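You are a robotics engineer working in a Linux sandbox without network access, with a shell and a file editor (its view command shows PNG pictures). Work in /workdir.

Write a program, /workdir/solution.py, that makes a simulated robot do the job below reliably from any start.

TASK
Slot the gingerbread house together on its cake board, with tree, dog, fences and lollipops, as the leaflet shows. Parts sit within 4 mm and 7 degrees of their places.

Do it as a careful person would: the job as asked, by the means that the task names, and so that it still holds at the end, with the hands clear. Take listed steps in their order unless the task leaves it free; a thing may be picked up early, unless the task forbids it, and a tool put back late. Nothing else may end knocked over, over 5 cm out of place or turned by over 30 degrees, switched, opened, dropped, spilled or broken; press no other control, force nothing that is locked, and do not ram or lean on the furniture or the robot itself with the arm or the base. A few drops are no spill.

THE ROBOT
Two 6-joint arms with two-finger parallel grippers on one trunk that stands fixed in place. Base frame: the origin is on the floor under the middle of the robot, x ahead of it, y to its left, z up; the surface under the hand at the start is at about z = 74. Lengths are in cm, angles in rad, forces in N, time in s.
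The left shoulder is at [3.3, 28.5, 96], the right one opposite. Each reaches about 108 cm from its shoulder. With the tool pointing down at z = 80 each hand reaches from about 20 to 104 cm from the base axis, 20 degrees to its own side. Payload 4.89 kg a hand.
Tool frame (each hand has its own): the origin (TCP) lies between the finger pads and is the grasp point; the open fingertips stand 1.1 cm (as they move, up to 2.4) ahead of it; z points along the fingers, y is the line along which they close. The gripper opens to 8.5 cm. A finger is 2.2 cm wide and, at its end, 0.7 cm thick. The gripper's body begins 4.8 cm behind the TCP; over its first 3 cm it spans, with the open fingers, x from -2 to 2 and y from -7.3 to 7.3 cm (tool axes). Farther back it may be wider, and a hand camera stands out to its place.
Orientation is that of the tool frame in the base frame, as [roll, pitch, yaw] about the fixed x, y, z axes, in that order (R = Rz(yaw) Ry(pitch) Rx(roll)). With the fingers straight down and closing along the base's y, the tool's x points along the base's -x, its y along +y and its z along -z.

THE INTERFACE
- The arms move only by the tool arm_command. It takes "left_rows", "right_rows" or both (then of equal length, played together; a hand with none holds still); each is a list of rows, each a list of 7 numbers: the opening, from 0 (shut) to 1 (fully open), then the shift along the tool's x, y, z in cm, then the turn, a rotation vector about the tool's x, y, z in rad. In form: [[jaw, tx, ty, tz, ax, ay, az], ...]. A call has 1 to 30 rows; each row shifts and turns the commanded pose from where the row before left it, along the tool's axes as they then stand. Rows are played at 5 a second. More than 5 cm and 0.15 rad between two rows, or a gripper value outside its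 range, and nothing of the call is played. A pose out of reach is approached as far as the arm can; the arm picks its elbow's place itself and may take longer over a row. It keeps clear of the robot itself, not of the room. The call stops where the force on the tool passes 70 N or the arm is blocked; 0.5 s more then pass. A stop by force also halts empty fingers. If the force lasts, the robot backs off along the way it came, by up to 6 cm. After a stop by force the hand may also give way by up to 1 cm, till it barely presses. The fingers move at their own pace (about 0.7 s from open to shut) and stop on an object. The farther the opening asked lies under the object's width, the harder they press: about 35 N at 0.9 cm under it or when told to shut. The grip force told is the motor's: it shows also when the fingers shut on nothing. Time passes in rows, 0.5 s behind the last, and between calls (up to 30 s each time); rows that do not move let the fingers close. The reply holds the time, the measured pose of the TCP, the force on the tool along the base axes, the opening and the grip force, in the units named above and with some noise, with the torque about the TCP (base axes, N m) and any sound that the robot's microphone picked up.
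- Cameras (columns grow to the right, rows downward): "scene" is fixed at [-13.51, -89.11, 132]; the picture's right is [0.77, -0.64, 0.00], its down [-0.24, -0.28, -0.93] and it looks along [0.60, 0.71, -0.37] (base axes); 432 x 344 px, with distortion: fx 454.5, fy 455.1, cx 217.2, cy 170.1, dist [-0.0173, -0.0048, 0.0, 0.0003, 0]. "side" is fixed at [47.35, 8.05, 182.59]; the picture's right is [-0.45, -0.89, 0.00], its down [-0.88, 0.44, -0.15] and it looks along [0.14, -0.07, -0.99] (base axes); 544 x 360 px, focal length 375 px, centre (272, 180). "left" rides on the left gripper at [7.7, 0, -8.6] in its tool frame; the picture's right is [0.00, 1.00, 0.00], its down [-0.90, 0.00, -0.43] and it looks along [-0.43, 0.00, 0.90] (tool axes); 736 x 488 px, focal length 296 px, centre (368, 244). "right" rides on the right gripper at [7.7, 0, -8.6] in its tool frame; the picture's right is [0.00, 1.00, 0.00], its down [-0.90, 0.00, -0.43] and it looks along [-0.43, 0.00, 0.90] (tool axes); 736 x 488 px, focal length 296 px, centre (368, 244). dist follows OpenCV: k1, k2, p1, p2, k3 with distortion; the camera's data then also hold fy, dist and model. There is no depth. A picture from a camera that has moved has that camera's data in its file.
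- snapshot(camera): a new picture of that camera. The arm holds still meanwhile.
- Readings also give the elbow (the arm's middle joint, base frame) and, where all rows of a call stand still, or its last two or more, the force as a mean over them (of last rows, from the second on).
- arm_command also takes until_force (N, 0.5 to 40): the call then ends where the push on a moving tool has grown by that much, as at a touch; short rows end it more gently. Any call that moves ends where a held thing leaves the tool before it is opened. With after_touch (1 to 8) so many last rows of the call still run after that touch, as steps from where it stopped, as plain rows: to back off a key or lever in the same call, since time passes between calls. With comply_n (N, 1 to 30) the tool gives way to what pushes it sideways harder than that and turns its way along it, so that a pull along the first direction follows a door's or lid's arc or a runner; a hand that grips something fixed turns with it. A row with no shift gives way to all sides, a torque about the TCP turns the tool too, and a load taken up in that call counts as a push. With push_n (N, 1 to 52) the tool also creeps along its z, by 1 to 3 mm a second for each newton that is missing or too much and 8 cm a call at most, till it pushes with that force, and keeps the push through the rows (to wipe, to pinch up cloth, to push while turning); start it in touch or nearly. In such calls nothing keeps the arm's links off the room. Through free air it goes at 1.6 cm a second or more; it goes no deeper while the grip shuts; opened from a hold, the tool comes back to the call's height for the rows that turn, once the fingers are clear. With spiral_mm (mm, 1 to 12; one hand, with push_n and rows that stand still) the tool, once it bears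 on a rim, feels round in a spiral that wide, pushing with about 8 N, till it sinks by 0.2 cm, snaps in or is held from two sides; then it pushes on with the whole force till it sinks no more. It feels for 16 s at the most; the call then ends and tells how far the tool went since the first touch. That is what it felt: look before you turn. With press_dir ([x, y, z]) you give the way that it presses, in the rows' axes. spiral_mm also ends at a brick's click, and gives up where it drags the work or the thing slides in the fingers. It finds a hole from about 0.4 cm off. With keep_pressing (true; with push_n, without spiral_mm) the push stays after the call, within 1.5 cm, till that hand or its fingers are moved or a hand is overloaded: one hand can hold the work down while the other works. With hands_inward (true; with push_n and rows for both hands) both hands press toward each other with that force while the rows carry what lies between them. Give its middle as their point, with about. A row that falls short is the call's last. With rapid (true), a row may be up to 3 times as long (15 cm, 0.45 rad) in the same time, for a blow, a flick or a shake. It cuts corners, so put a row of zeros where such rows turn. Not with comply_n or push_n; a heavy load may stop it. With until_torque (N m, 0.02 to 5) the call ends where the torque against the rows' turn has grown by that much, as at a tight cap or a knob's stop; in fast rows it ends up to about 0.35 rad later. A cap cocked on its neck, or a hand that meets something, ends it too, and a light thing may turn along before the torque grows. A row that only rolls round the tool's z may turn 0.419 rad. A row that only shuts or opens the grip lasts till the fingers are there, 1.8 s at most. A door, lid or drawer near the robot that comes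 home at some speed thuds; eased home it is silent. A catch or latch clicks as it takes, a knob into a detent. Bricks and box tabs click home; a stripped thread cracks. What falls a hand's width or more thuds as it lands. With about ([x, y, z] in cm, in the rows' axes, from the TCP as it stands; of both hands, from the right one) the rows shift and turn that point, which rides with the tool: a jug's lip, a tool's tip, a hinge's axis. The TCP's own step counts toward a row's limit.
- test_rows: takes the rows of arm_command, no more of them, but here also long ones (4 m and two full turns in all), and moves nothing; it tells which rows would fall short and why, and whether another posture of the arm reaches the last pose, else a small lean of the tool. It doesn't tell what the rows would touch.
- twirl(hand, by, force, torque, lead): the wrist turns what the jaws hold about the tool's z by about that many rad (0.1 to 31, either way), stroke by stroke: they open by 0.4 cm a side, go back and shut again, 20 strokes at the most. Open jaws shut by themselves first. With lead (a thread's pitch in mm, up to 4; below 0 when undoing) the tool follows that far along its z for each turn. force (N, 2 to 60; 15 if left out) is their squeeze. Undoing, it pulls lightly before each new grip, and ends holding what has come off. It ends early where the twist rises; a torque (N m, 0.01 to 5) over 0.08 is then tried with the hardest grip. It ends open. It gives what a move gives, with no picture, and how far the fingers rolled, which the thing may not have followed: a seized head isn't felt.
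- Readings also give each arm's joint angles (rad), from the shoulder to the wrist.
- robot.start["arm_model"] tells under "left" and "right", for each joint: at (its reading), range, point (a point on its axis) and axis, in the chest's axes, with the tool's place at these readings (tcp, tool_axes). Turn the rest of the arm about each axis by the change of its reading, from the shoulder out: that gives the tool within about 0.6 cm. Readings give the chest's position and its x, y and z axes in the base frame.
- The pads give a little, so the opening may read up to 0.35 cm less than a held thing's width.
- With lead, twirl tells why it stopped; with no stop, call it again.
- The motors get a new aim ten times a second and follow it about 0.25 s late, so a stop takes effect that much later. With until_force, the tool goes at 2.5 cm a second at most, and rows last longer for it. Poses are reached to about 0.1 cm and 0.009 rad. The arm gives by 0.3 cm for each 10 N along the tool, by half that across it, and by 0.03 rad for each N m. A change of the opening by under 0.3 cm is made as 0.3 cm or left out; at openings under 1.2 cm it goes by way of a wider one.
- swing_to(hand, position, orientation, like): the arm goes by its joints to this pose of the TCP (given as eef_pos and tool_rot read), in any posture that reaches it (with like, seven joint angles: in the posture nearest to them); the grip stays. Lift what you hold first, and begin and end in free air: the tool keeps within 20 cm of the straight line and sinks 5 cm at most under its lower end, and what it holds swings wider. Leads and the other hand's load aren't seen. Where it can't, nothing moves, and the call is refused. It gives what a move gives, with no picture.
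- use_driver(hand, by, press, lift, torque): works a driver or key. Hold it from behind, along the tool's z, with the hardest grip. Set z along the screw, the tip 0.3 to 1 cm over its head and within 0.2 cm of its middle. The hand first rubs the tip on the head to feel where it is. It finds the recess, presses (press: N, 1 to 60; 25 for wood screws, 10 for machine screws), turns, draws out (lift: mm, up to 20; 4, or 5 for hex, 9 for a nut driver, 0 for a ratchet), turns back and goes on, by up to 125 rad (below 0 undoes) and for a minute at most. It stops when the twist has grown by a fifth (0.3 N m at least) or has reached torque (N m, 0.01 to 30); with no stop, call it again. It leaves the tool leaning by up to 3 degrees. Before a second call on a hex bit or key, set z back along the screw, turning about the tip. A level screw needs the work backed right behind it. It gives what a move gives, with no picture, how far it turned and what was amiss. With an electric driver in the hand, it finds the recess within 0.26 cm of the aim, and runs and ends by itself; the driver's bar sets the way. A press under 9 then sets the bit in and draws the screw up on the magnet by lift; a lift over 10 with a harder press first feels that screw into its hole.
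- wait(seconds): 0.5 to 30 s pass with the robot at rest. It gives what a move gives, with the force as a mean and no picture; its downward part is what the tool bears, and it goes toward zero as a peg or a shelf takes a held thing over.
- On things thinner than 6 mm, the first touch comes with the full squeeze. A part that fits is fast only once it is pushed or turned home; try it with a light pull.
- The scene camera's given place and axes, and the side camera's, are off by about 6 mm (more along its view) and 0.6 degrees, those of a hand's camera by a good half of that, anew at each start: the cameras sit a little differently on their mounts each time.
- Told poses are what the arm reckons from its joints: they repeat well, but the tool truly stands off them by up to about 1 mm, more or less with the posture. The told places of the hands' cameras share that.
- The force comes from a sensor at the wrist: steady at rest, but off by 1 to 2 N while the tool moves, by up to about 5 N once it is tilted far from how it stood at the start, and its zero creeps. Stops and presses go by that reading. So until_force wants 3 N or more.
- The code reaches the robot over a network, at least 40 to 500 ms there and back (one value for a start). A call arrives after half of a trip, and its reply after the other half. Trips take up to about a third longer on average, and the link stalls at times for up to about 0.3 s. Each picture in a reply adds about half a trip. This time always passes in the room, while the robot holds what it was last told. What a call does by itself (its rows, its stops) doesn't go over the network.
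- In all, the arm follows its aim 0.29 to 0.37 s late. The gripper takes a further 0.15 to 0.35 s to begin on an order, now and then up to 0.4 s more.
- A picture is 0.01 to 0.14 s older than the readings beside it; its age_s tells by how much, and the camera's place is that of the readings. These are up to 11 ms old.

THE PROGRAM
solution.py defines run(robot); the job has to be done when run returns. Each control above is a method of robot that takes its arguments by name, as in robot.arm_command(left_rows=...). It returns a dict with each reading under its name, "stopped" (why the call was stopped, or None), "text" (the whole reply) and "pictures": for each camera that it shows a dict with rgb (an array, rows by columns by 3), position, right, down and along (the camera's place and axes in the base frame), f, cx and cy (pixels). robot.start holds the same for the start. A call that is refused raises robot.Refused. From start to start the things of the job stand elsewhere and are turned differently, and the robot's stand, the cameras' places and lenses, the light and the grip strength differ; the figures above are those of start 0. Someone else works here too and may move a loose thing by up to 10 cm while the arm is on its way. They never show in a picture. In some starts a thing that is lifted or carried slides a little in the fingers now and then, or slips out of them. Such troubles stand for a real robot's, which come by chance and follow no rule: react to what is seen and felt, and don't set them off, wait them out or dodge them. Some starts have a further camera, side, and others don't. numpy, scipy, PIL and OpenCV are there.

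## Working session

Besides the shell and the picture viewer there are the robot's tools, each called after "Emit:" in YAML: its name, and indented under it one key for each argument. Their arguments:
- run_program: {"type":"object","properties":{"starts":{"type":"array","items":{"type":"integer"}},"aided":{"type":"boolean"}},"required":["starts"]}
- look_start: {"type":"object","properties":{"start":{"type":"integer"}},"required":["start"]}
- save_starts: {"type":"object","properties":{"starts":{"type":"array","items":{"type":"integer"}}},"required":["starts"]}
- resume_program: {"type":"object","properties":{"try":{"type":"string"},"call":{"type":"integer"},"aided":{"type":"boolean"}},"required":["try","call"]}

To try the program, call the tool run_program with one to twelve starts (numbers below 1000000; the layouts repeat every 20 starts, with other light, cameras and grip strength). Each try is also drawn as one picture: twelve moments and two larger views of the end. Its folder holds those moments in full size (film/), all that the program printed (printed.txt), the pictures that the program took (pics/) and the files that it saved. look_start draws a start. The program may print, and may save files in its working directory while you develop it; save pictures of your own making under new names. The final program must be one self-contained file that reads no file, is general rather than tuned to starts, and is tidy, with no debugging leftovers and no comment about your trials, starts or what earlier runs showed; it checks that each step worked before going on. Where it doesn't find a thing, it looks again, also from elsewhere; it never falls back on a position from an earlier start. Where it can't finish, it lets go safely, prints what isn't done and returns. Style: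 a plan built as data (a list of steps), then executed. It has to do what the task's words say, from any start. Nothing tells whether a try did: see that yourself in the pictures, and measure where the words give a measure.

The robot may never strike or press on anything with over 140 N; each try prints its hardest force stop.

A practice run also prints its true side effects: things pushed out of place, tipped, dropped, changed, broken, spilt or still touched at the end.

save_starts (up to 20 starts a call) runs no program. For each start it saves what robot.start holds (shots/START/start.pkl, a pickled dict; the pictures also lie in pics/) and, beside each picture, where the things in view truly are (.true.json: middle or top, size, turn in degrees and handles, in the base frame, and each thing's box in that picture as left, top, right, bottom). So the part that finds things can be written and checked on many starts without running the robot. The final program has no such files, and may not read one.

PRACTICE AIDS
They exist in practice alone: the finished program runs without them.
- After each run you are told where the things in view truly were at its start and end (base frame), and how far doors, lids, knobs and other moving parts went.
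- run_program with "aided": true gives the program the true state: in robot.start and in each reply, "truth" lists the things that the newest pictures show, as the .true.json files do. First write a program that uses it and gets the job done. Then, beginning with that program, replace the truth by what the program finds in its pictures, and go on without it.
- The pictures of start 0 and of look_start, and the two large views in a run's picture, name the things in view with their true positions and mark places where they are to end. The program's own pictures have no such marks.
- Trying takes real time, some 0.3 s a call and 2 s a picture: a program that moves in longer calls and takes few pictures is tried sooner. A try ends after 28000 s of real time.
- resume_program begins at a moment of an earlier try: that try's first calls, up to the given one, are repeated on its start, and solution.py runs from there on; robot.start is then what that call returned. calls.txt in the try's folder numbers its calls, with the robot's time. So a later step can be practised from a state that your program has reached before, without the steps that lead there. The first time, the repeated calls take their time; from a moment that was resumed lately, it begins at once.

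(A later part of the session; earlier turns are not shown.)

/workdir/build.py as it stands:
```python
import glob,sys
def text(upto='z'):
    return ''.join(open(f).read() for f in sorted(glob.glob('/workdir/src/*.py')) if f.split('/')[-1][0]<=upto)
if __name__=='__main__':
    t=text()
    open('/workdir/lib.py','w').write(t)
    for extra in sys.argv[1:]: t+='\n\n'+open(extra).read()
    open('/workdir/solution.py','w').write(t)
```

```bash
cd /workdir && cat src/b_models.py src/e_kit.py
```

```text
# ------------------------------------------------- the kit and the gripper

TABLE = 74.0
THICK = 0.7
SLOT_DEPTH = 1.4
BOARD_TOP = 2.6
RACK_TOP = 2.0
RACK_DEPTH = 1.5
PITCH = 35 * DEG


def plate(*rings, tone="biscuit"):
    """A biscuit standing on the middle of its lower edge, its faces toward +y and -y."""
    return Solid([Prism(rings, -THICK / 2, THICK / 2, tone, UPRIGHT)], 0.3)


GABLE = plate(mirrored([(7.0, 0), (7.2, 0.3), (7.2, 8.16), (6.2, 8.86), (6.0, 8.4), (6.0, 5.0), (5.2, 5.0),
                        (5.2, 9.1), (5.05, 9.66), (4.1, 10.33), (4.58, 11.05), (4.56, 11.45), (4.02, 11.83),
                        (3.65, 11.72), (3.12, 11.02), (0, 13.2)]))
WALL = plate(mirrored([(0, 0), (3.4, 0), (3.6, 0.5), (3.6, 3.5), (4.4, 3.5), (4.4, 0.5), (4.6, 0), (5.7, 0),
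                       (5.7, 7.0)]))
FORKED_HALF = plate(mirrored([(3.0, 0), (3.2, 0.3), (3.2, 2.2), (2.1, 4.0), (2.65, 4.0), (1.45, 6.4), (1.95, 6.4),
                              (1.0, 8.4), (0.6, 8.4), (0.4, 7.9), (0.4, 5.2)]), tone="fir")
POINTED_HALF = plate(mirrored([(0, 3.8), (0.4, 3.8), (0.4, 0.5), (0.6, 0), (3.2, 0), (3.2, 0.7), (2.1, 2.5),
                               (2.65, 2.5), (1.45, 4.9), (1.95, 4.9), (0.75, 7.0), (1.2, 7.0), (0, 9.4)]), tone="fir")
DOG = plate([(-2.6, 0), (2.6, 0), (2.8, 0.3), (2.8, 1.6), (2.0, 1.6), (2.1, 3.8), (3.0, 5.1), (2.6, 5.3), (1.7, 4.4),
             (-0.8, 4.4), (-0.95, 5.6), (-1.3, 6.7), (-1.9, 6.0), (-3.4, 5.3), (-3.3, 4.6), (-2.2, 4.4), (-2.0, 1.6),
             (-2.8, 1.6), (-2.8, 0.3)], box(-1.1, 1.1, 1.6, 2.8))
FENCE = plate(mirrored([(2.6, 0), (2.8, 0.3), (2.8, 3.6), (1.93, 4.5), (0.96, 3.6), (0, 4.5)]))
ROOF = Solid([Prism([clipped(8.6, 12.8, 0.15), centred(0, 4, 1.3, 1.0), centred(0, -4, 1.3, 1.0)],
                    0, THICK, "biscuit"),
              Prism([circle(0, 0, 1.0)], THICK, 1.9), Prism([circle(0, 0, 0.7)], 1.9, 2.6)], 0.4)
STICK = Solid([Prism([circle(0, 0, 0.7)], -5.5, 5.5, "mint", UPRIGHT)])
LOLLIPOP_HEAD = 5.9


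def lollipop(tone):
    """A lollipop standing on its tip, its faces toward +y and -y."""
    return Solid([Prism([circle(0, LOLLIPOP_HEAD, 1.48, 32)], -0.4, 0.4, tone, UPRIGHT),
                  Prism([circle(0, 0, 0.3)], 0.0, 4.45, "stem"),
                  Prism([circle(0, LOLLIPOP_HEAD, 1.0, 8)], -0.5, 0.5, None, UPRIGHT)], 0.25)


HOUSE_X, FRONT_Y, BACK_Y = 6.0, -1.2, 6.8
BOARD_SLOTS = [(HOUSE_X, FRONT_Y, 14.5), (HOUSE_X, BACK_Y, 14.5), (-10.5, 5.2, 6.5), (-7.5, -2.2, 5.7),
               (-11.8, -8.2, 5.7), (-5.0, -8.2, 5.7)]
BOARD_HOLES = [(1.6, -7.8), (10.4, -7.8)]
BOARD_SWEETS = [(HOUSE_X, -4.4), (HOUSE_X, -6.8), (HOUSE_X, -9.2)]
BOARD = Solid([Prism([clipped(32, 21, 0.3)] + [centred(x, y, length, 0.75) for x, y, length in BOARD_SLOTS]
                     + [circle(x, y, 0.35, 12) for x, y in BOARD_HOLES], -SLOT_DEPTH, 0, "white", creases=True),
               Prism([clipped(32.6, 21.6, 0.3)], -BOARD_TOP, -SLOT_DEPTH)]
              + [Prism([circle(x, y, 0.9, 8)], 0, 0.2) for x, y in BOARD_SWEETS], 0.5)


def rack(rows, holes=()):
    rings = [centred(0, 0, 17, 20)] + [centred(0, y, 15.1, 0.82) for y in rows] + [circle(*h, 0.35, 12) for h in holes]
    return Solid([Prism(rings, -RACK_DEPTH, 0, "wood", creases=True),
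                  Prism([centred(0, 0, 17, 20)], -RACK_TOP, -RACK_DEPTH)], 0.6)


HOUSE_ROWS, GARDEN_ROWS = (-7.5, -2.5, 2.5, 7.5), (-8.0, -4.0, 0.0, 4.0)
HOUSE_RACK = rack(HOUSE_ROWS)
GARDEN_RACK = rack(GARDEN_ROWS, [(-4, 8), (4, 8)])

LEAFLET = Solid([Prism([[(0, 0), (19.3, 0), (16.0, 26.5), (14.5, 26.5)]], -21, 21, None, UPRIGHT)], 0.7)
SHEET = Solid([Prism([box(0, 30.2, -21, 21)], -0.1, 0, "paper", turn(-61.3 * DEG * Y)[:3, :3])], 1.0)

FULL_OPENING = 8.5


def fingertip(opening):
    """How far the fingertips stand ahead of the TCP."""
    return np.sqrt(33.05 - (opening / 2 - 0.55) ** 2) - 3.33


def link(a, b, radius):
    a, b = np.array(a), np.array(b)
    along = unit(b - a) * radius
    across = np.array([-along[1], along[0]])
    return [a - along / 2 + across, a - along, a - along / 2 - across,
            b + along / 2 - across, b + along, b + along / 2 + across]


@functools.lru_cache(None)
def _gripper(opening, margin, filled):
    y, tip = opening / 2, fingertip(opening)
    pivot, outer = np.array([y + 0.77, tip - 4.45]), np.array([y + 2.57, tip - 5.1])
    swing = np.arctan2(3.7, 4.4) - np.arctan2(pivot[0] - 1.32, pivot[1] + 7.76)
    knee = np.array([3.06, -8.36]) + 3.17 * np.array([np.cos(swing - 0.12), np.sin(swing - 0.12)])
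    finger = [(box(y, y + 0.7 + margin, tip - 3.8, tip + margin), 1.1),
              ([(y + 0.6, tip - 0.6), (y + 1.1 + margin, tip - 0.6), (y + 1.5 + margin, tip - 1.3),
                (y + 1.6 + margin, tip - 3.6), (y + 3.0 + margin, tip - 4.7), (y + 0.6, tip - 5.0)], 0.75),
              (link(pivot, (1.32, -7.76), 0.65 + margin), 1.95),
              (link(outer, knee, 0.6 + margin), 1.35),
              (link(knee, (3.06, -8.36), 0.65 + margin), 0.9)]
    prisms = [Prism([np.array(ring) * (side, 1)], -half - margin, half + margin, None, SIDEWAYS)
              for ring, half in finger for side in (1, -1)]
    prisms += [Prism([centred(0, 0, 6.0 + 2 * margin, 7.5)], -9.5, -6.5 + margin),
               Prism([circle(0, 0, 3.9, 12)], -20, -9.5)]
    if not margin:
        prisms += [Prism([box(6.3, 10.6, -2.2, 2.2)], -12.6, -7.9), Prism([box(3, 7, -1, 1)], -13.5, -10.5),
                   Prism([box(-5.5, -3, -1.9, 1.9)], -12.2, -8.2)]
    if filled:
        prisms += [Prism([centred(0, 0, 2.2, opening + 1)], -6.5, fingertip(0))]
    return Solid(prisms, 0.8)


def gripper(opening, margin=0.0, filled=False):
    """The gripper in its tool frame.

    With a margin it is widened and lacks its camera and the box opposite.
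    Filled, it takes in what the fingers sweep as they shut.
    """
    return _gripper(round(float(np.clip(opening, 0, FULL_OPENING)) * 5) / 5, margin, filled)


# ---------------------------------------------------- the parts and grips

HALF_TURN = turn(np.pi * Z)
BACK = shift(0, 0, -4.5)


@dataclass
class Pinch:
    """A width between the pads, how far under it the fingers are ordered and the force that this should give.

    The parts are soft and keep a dent, so the fingers are never told to shut on them.
    The pads touch in a "face", along a "line" that runs with the part's y, or at a "point",
    and they squash the part to a share of its size.
    """
    width: float
    under: float
    force: float
    touch: str
    squash: float = 1.0


FACES = Pinch(THICK, 0.08, 3.6, "face")
KNOB = Pinch(2.0, 0.18, 3.4, "point", 0.96)
ROD = Pinch(1.4, 0.11, 2.2, "line", 0.98)
RIM = Pinch(3.0, 0.112, 2.0, "line", 0.99)


@dataclass(eq=False)
class Grip:
    """A way to hold a part: the tool's pose in the part's frame.  A firm grip will do to set the part in."""
    tool: np.ndarray
    pinch: Pinch
    cost: float
    firm: bool

    @property
    def opening(self):
        return min(self.pinch.width + 1.2, FULL_OPENING)

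    def play(self):
        """The doubt of the held part's pose: it can slide along the pads and turn between them."""
        frame = self.tool @ shift(0, 0, 1.3)
        if self.pinch.touch == "line":
            frame = axes(frame[:3, 1], Y, frame[:3, 3])
        rocking, rolling = {"face": (0.01, 0.01), "line": (0.015, 0.1), "point": (0.1, 0.1)}[self.pinch.touch]
        return doubt((0.4, 0.04, 0.4, rocking, 0.12, rolling), frame)


def leaning(tilts):
    """Each tilt to either side, with the hand camera on either side."""
    return itertools.product(sorted({*tilts, *np.negative(tilts)}), (np.eye(4), HALF_TURN))


def pad_grips(centre, approach, cost, tilts=(0, 12, 19, 26, 38), closing=Y, pinch=FACES):
    """Grips with the ends of the pads round this centre."""
    back = shift(0, 0, 1.05 - fingertip(pinch.width))
    return [Grip(axes(closing, approach, centre) @ turn(tilt * DEG * Y) @ back @ flip,
                 pinch, cost + (tilt / 30) ** 2, True) for tilt, flip in leaning(tilts)]


def tip_grips(deepest, approach, closing, pinch, cost, tilts=(0, 15, 30), firm=True, easy_tilt=25):
    """Grips with the fingertips on a low thing; however they lean, they go no deeper than this point."""
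    grips = []
    for tilt, flip in leaning(tilts):
        inset = 0.5 - abs(tilt) / (90 if pinch is RIM else 200)
        grips.append(Grip(axes(closing, approach, deepest) @ shift(0, 0, -inset * np.sin(abs(tilt) * DEG))
                          @ turn(tilt * DEG * Y) @ shift((1.1 - inset) * np.sign(tilt), 0, -fingertip(pinch.width))
                          @ flip, pinch, cost + (tilt / easy_tilt) ** 2, firm))
    return grips


def edge_grips(x, z, angle, width, cost=0.0):
    """Grips across two edges of a plate that lies on either face."""
    closing, pinch = np.cos(angle * DEG) * X + np.sin(angle * DEG) * Z, Pinch(width, 0.1, 2.0, "line")
    return [grip for side in (1, -1)
            for grip in tip_grips((x, side * 0.22, z), side * Y, closing, pinch, 1.5 + cost, (0, 15), False)]


def plate_grips(*spots):
    """Grips from the top at the first spot (x, z), and at a cost at the others and their mirror images."""
    (x, z), *others = spots
    return pad_grips((x, 0, z), -Z, 0) + [grip for x, z in others for side in (1, -1)
                                           for grip in pad_grips((side * x, 0, z), -Z, 0.7)]


def side_grips(x, z):
    return [grip for side in (1, -1) for grip in pad_grips((side * x, 0, z), -side * X, 2.5, (0, 25))]


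def heading(angle):
    return np.cos(angle * DEG) * X + np.sin(angle * DEG) * Y


@dataclass(eq=False)
class Kind:
    """A shape of part: its grips, the turns that leave it the same and the axes that may be up when it lies.

    A loose part comes lying on the table.  `twists` are turns of it that pictures hardly tell apart.
    A slight part bears only a very light grip and shows badly against the board.
    """
    solid: Solid
    grips: list
    alike: tuple = (np.eye(4), HALF_TURN)
    lying: tuple = (Y, -Y)
    twists: tuple = (np.eye(4),)
    loose: bool = False
    slight: bool = False


GABLE_KIND = Kind(GABLE, plate_grips((0, 10.95), (2.0, 9.6)) + side_grips(5.6, 3.5)
                  + edge_grips(4.22, 11.55, -35, 1.2) + edge_grips(-4.22, 11.55, 35, 1.2))
WALL_KIND = Kind(WALL, plate_grips((0, 5.55), (0.7, 5.55), (1.8, 5.55), (3.8, 5.6)) + side_grips(4.4, 5.0)
                 + edge_grips(0, 3.5, 90, 7.0)
                 + edge_grips(2.1, 3.5, 90, 7.0, 0.5) + edge_grips(-2.1, 3.5, 90, 7.0, 0.5))
FORKED_KIND = Kind(FORKED_HALF, plate_grips((0, 5.45), (1.2, 4.0)) + side_grips(1.7, 2.6) + edge_grips(0, 1.2, 0, 6.4))
POINTED_KIND = Kind(POINTED_HALF, plate_grips((0, 8.2), (1.8, 4.0)) + side_grips(1.9, 2.0) + edge_grips(0, 0.4, 0, 6.4))
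DOG_KIND = Kind(DOG, plate_grips((-0.3, 3.5), (1.3, 3.6)) + side_grips(1.5, 3.4) + edge_grips(0, 0.9, 0, 5.6)
                + edge_grips(0.45, 2.2, 90, 4.4, 0.5), alike=(np.eye(4),))
FENCE_KIND = Kind(FENCE, plate_grips((0, 2.95), (1.6, 3.0)) + side_grips(1.7, 2.8) + edge_grips(0, 1.4, 0, 5.6)
                  + edge_grips(0, 2.25, 90, 4.5, 0.5))
ROOF_KIND = Kind(ROOF, [grip for angle in range(0, 180, 30) for grip in tip_grips(
    (0, 0, THICK + 0.2), -Z, heading(90 + angle), KNOB, 0.8 * abs(np.cos(angle * DEG)), (0, 15, 30, 45))]
    + [grip for x, y in ((3.2, 0), (-3.2, 0), (0, 5.6), (0, -5.6))
       for grip in pad_grips((x, y, THICK / 2), -unit(np.array([x, y, 0])), 4.0, (0, 30), Z)],
    lying=(Z,), loose=True)
ROLLS = [turn(angle * DEG * Y) for angle in range(0, 360, 30)]
STICK_KIND = Kind(STICK, [grip for y in (0, 2, -2, 3.8, -3.8) for roll in ROLLS
                          for grip in tip_grips(y * Y + 0.42 * roll[:3, 2], roll[:3, 2], roll[:3, 0], ROD, abs(y) / 4)],
                  alike=tuple(flip @ roll for flip in (np.eye(4), HALF_TURN) for roll in ROLLS),
                  lying=tuple(roll[:3, 2] for roll in ROLLS), loose=True)


def lollipop_kind(tone):
    """A lollipop is held across its head, and the hand leans so that it can set upright what it took lying.

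    One that lies close against something is taken almost along its stem, with the pads set aside to miss that.
    """
    head, grips = LOLLIPOP_HEAD * Z, []
    for angle in (0, 20, -20, 40, -40):
        across, _, up = turn(angle * DEG * Y)[:3, :3].T
        grips += pad_grips(head + 0.2 * up, -up, abs(angle) / 40, (0, 20, 40), across, RIM)
        for side in (Y, -Y):
            grips += tip_grips(head + 0.37 * side, side, across, RIM, abs(angle) / 40, (0, 25, 36, 45, 54), True, 60)
    for (angle, aside), sense, side in itertools.product(((54, 0.55), (61, 0.72), (68, 0.88)), (1, -1), (Y, -Y)):
        across, _, up = turn(sense * angle * DEG * Y)[:3, :3].T
        grips += tip_grips(head + 0.37 * side + aside * up, side, across, RIM, 3 * aside, (0,), False)
    twists = tuple(turn(angle * DEG * Z) for angle in (0, 30, -30, 90))
    return Kind(lollipop(tone), grips, twists=twists, loose=True, slight=True)


@dataclass(eq=False)
class Part(Body):
    """A part of the kit: packed in a rack or loose at first, then in a grip, at last in its seat on the board."""
    kind: Kind = None
    rack: Body = None
    slot: np.ndarray = None
    packed: bool = False
    grip: Grip = None
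    step: "Step" = None
    misses: int = 0
    poor_grips: int = 0

    def take(self, hand, grip):
        self.hand, self.grip, self.packed = hand, grip, False
        self.pose, self.squash = inverse(grip.tool), grip.pinch.squash

    def bite(self):
        """How far within the pads' edges a lollipop's head is held."""
        x, _, z = carry(self.pose, LOLLIPOP_HEAD * Z + np.outer(np.linspace(-0.3, 0.3, 5), Y)).T
        return np.minimum(1.1 - np.abs(x), fingertip(self.grip.pinch.width) - z).max()

    def leave(self, place):
        self.hand, self.grip, self.pose, self.squash = None, None, place, 1.0


def new_kit():
    """The two racks and all the parts, as the kit comes packed."""
    house, garden = Body(HOUSE_RACK, None, "house rack"), Body(GARDEN_RACK, None, "garden rack")
    contents = [("door gable", GABLE_KIND, house, 0, 2.5), ("window gable", GABLE_KIND, house, 0, 7.5),
                ("wall", WALL_KIND, house, 0, -2.5), ("wall", WALL_KIND, house, 0, -7.5),
                ("forked tree half", FORKED_KIND, garden, -3.9, 4), ("pointed tree half", POINTED_KIND, garden, 3.9, 4),
                ("dog", DOG_KIND, garden, 0, 0), ("fence", FENCE_KIND, garden, -3.9, -4),
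                ("fence", FENCE_KIND, garden, 3.9, -4)]
    loose = [("roof panel", ROOF_KIND), ("roof panel", ROOF_KIND), ("red lollipop", lollipop_kind("red")),
             ("yellow lollipop", lollipop_kind("yellow")), ("peppermint stick", STICK_KIND)]
    return [garden, house], (
        [Part(kind.solid, None, name, None, kind, rack, shift(x, y, -RACK_DEPTH), True)
         for name, kind, rack, x, y in contents]
        + [Part(kind.solid, None, name, None, kind) for name, kind in loose])
```

```bash
cd /workdir && cat mock2.py feas.py top.py; cat mock1.py
```

```text
"""random layouts, planner only"""
import sys,time,io,contextlib as cl
from mock1 import *
def layout(seed,s):
    R=np.random.default_rng(seed); U=R.uniform
    def flat(x,y,z,yaw): return shift(x,y,z)@turn(yaw*DEG*Z)
    while True:
        ox,oy=U(58,77),U(-7,13)
        s.board.pose=flat(ox+U(-6,5),oy+U(-4,4),76.6,R.choice([0,90,180,-90])+U(-22,22))
        s.racks[1].pose=flat(ox+U(3,12),oy+U(25,33),76,U(-123,-70))
        s.racks[0].pose=flat(ox+U(1,10),oy-U(25,35),76,U(-112,-64))
        s.leaflet.pose=flat(ox+U(22,30),oy+U(-8,7),74,U(-8,10))
        B=[s.board,s.leaflet]+s.racks
        if all(clearance(a.solid,a.pose,b.solid,b.pose)>0.8 for a,b in itertools.combinations(B,2)): break
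    s.rig.bodies=B
    for p in s.parts:
        if p.rack: p.pose=p.rack.pose@p.slot; B.append(p)
    k=0
    for p in s.parts:
        while not p.rack:
            if 'roof' in p.name:
                r=s.racks[1-k].pose[:2,3]; P=flat(r[0]-U(16,25),r[1]+U(-9,10),74,U(0,360))
            else:
                x,y=s.racks[0].pose[0,3]+U(-26,23),s.racks[0].pose[1,3]+U(-20,27)
                P=flat(x,y,74.7,U(0,360)) if 'stick' in p.name else flat(x,y,74.5,U(0,360))@turn(np.pi/2*X)@shift(0,0,-3.7)
            if np.hypot(*carry(P,p.solid.middle)[:2])<106 and P[0,3]>40 and carry(P,p.solid.skin)[:,0].min()>38 and all(clearance(p.solid,P,b.solid,b.pose)>0.1 for b in B):
                p.pose=P; B.append(p); k+='roof' in p.name; break
    s.table=cv2.convexHull(np.float32([(38,-62),(38,62),(125,62),(125,-62)]))
Planner.course=old
_look=Scene.looks_at
def looks(s,body,count,*a,**k):
    v=_look(s,body,count,*a,**k)
    if len(v)<min(count,2): print(f'FEW VIEWS {body.name} {len(v)}/{count} hand={body.hand}')
    return v
Scene.looks_at=looks
def go(n):
    robot=setup(n%20); Scene.survey=lambda s:layout(n,s); return robot
if __name__=='__main__':
    for n in range(int(sys.argv[1]),int(sys.argv[2])):
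        t=time.time(); robot=go(n); lib.ATTEMPTS=8; lib.ROUNDS=2; o=io.StringIO()
        with cl.redirect_stdout(o):
            try: run(robot)
            except Exception as e: import traceback; print('CRASH',traceback.format_exc())
        lines=[f"{k} x{len(list(g))}" for k,g in itertools.groupby(o.getvalue().strip().split('\n'))]
        print(n,f'calls {robot.calls} cpu {time.time()-t:.0f} |',' | '.join(lines).replace('The gingerbread house is finished. x1','ok').replace(' x1',''),flush=True)
from top import *
def feas(n,log=False):
    b=built(n); out=[]
    for st in PLAN:
        p=b.part_for(st); note=''
        for k in range(5):
            g,c=b.planner.course(p,st)
            if c is None:
                d=b.planner.drag(p)
                if not d: break
                p.pose=shift(d[2])@p.pose; p.packed=False; note+='d'; continue
            if g is st: break
            p.pose=c[-1].place; note+='s'; c=None
        if c is None: out.append(f"FAIL {st.part}{p.middle[:2].round()}->{(b.scene.board.pose@st.seat)[:2,3].round()}{note}")
        elif note or hand_overs(c): out.append(f"{st.part[:6]}:{note}{'h'*len(hand_overs(c))}")
        p.pose=b.scene.board.pose@st.seat; p.step=st; p.packed=False
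    B=b.scene.board.pose
    return f"B({B[0,3]:.0f},{B[1,3]:.0f},{np.degrees(np.arctan2(B[1,0],B[0,0])):.0f}) "+' '.join(out)
if __name__=='__main__':
    for n in (range(*map(int,sys.argv[1].split('-'))) if '-' in sys.argv[1] else map(int,sys.argv[1:])):
        t=time.time(); print(n,feas(n),f'{time.time()-t:.0f}s',flush=True)
from mock2 import *
COL={'biscuit':(40,90,160),'fir':(40,140,40),'white':(230,230,230),'wood':(120,190,220),'red':(0,0,255),'yellow':(0,220,255),'mint':(200,150,255),None:(160,160,160)}
def top(bodies,label='',S=4):
    im=np.full((130*S,95*S,3),60,np.uint8)
    for b in bodies:
        if b.hand: continue
        for pr in b.solid.prisms[:2]:
            pts=np.array([np.r_[v,h] for v in pr.rings[0] for h in (pr.low,pr.high)])@pr.basis.T; q=carry(b.pose,pts)
            cv2.fillConvexPoly(im,cv2.convexHull(np.int32(np.c_[q[:,0]-33,65-q[:,1]]*S)),COL.get(pr.tone,(200,200,200))) if pr.tone or b.name=='leaflet' else 0
    for x in range(40,130,20): cv2.putText(im,str(x),((x-33)*S-8,130*S-4),0,.4,(255,255,255))
    cv2.putText(im,label,(4,16),0,.55,(255,255,255)); return im
def built(n,upto=0):
    robot=go(n); b=Builder(robot,PLAN); b.scene.survey(); b.strength=dict.fromkeys(HANDS,30)
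    for st in PLAN[:upto]:
        p=[p for p in b.scene.parts if p.name==st.part and not p.step][0]; p.pose=b.scene.board.pose@st.seat; p.step=st; p.packed=False
    return b
if __name__=='__main__':
    cv2.imwrite('pics/a.png',np.hstack([top(built(int(a.split(':')[0]),int(a.split(':')[1])).rig.bodies,a) for a in sys.argv[1:]]))
import sys,time,lib
from mock0 import *
from dv import truth_bodies
def setup(n):
    robot=Mock(n); T=robot.start['truth']
    def survey(s):
        B=truth_bodies(T); s.board.pose=B['cake board'].pose; s.racks[0].pose=B['garden rack'].pose; s.racks[1].pose=B['house rack'].pose
        s.leaflet.pose=pickle.load(open('leaflets.pkl','rb'))[n%20]
        s.table=cv2.convexHull(np.float32([(40,-62),(40,62),(125,62),(125,-62)]))
        roofs=[B['roof panel'].pose,B["roof panel'"].pose]
        s.rig.bodies=[s.board,s.leaflet]+s.racks
        for p in s.parts:
            if p.rack: p.pose=p.rack.pose@p.slot
            elif 'roof' in p.name: p.pose=roofs.pop()
            s.rig.bodies+=[p]*(p.pose is not None)
        for p in s.parts:
            if p.pose is None:
                t=[t for t in T if t['name']==p.name][0]; best=[]
                for yaw in (0,180,90,270):
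                    for sg in (1,-1):
                        if 'stick' in p.name:
                            if yaw%180: continue
                            P=shift(t['centre'])@turn((t['yaw']+yaw)*DEG*Z)@turn(sg*t['tilt']*DEG*X)
                        else:
                            if yaw%180: continue
                            P=shift(t['centre'])@turn((t['yaw']+yaw)*DEG*Z)@turn(sg*t['tilt']*DEG*X)@shift(0,0,-3.7)
                        best.append((min(min(clearance(p.solid,P,b.solid,b.pose,.0) for b in s.rig.bodies),carry(P,p.solid.skin)[:,2].min()-74),len(best),P))
                p.pose=max(best)[2]; s.rig.bodies.append(p)
    Scene.survey=survey
    Scene.choose=lambda *a,**k:True
    Scene.has_moved=lambda *a,**k:False
    Scene.adjust=lambda *a,**k:Match(100,100)
    Scene.gauge=lambda *a,**k:None
    Builder.holds=lambda *a:True
    Builder.pinch=lambda s,h,p,o:s.rig.set_opening(h,p.width) or True
    return robot
def desc(s): return f"{s.hand[0]}{'' if s.place is None else '/%d'%np.degrees(np.arccos(-s.tool[2,2].clip(-1,1)))}:{s.cost:.1f}+{s.crowding or 0:.1f}"
lib.creep=lambda *a:0
Scene.line_up=lambda *a,**k:None
Scene.sighted=lambda s,v,p:s.rig.where(p)
old=Planner.course
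def stances(s,part,step):
    r=old(s,part,step); c=r[1]
    if c and sys._getframe(1).f_code.co_name=='pick_up' and (r[0] is not step or len(c)>2 or c[0].hand!=c[1].hand or sum(x.cost+(x.crowding or 0) for x in c)>3.5): print(f' {part.name[:6]}[',' '.join(map(desc,c)),']',end='',sep='')
    return r
Planner.course=stances
if __name__=='__main__':
    for n in map(int,sys.argv[1:]):
        t=time.time(); robot=setup(n); lib.ATTEMPTS=6; print('START',n,end=''); run(robot); print(f'calls {robot.calls} pics {robot.pics} sim {robot.r["time"]:.0f} cpu {time.time()-t:.0f}',flush=True)
```

```bash
cd /workdir && python3 build.py && grep -c truth solution.py; mkdir -p bg && cp -r lib.py src bg/ 2>/dev/null; cat lib.py | head -20; (OMP_NUM_THREADS=1 nohup nice -n 15 python3 feas.py 400-500 > f400.txt 2>&1 &) ; sleep 2; echo started
```

```text
0
"""Slots a gingerbread house together on its cake board with two arms.

Every thing on the table has a solid model.  The models are fitted to the edges
in the hand cameras' pictures, and the same models are used to choose grips and
paths that keep clear.  The job is the list PLAN at the end of the file.
Lengths are in cm, angles in rad; poses are 4 x 4 matrices.
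"""
import contextlib
import functools
import itertools
from dataclasses import dataclass, field, replace

import cv2
import numpy as np
from scipy.linalg import block_diag
from scipy.spatial.transform import Rotation

# ------------------------------------------------------------------ poses

DEG = np.pi / 180
started
```

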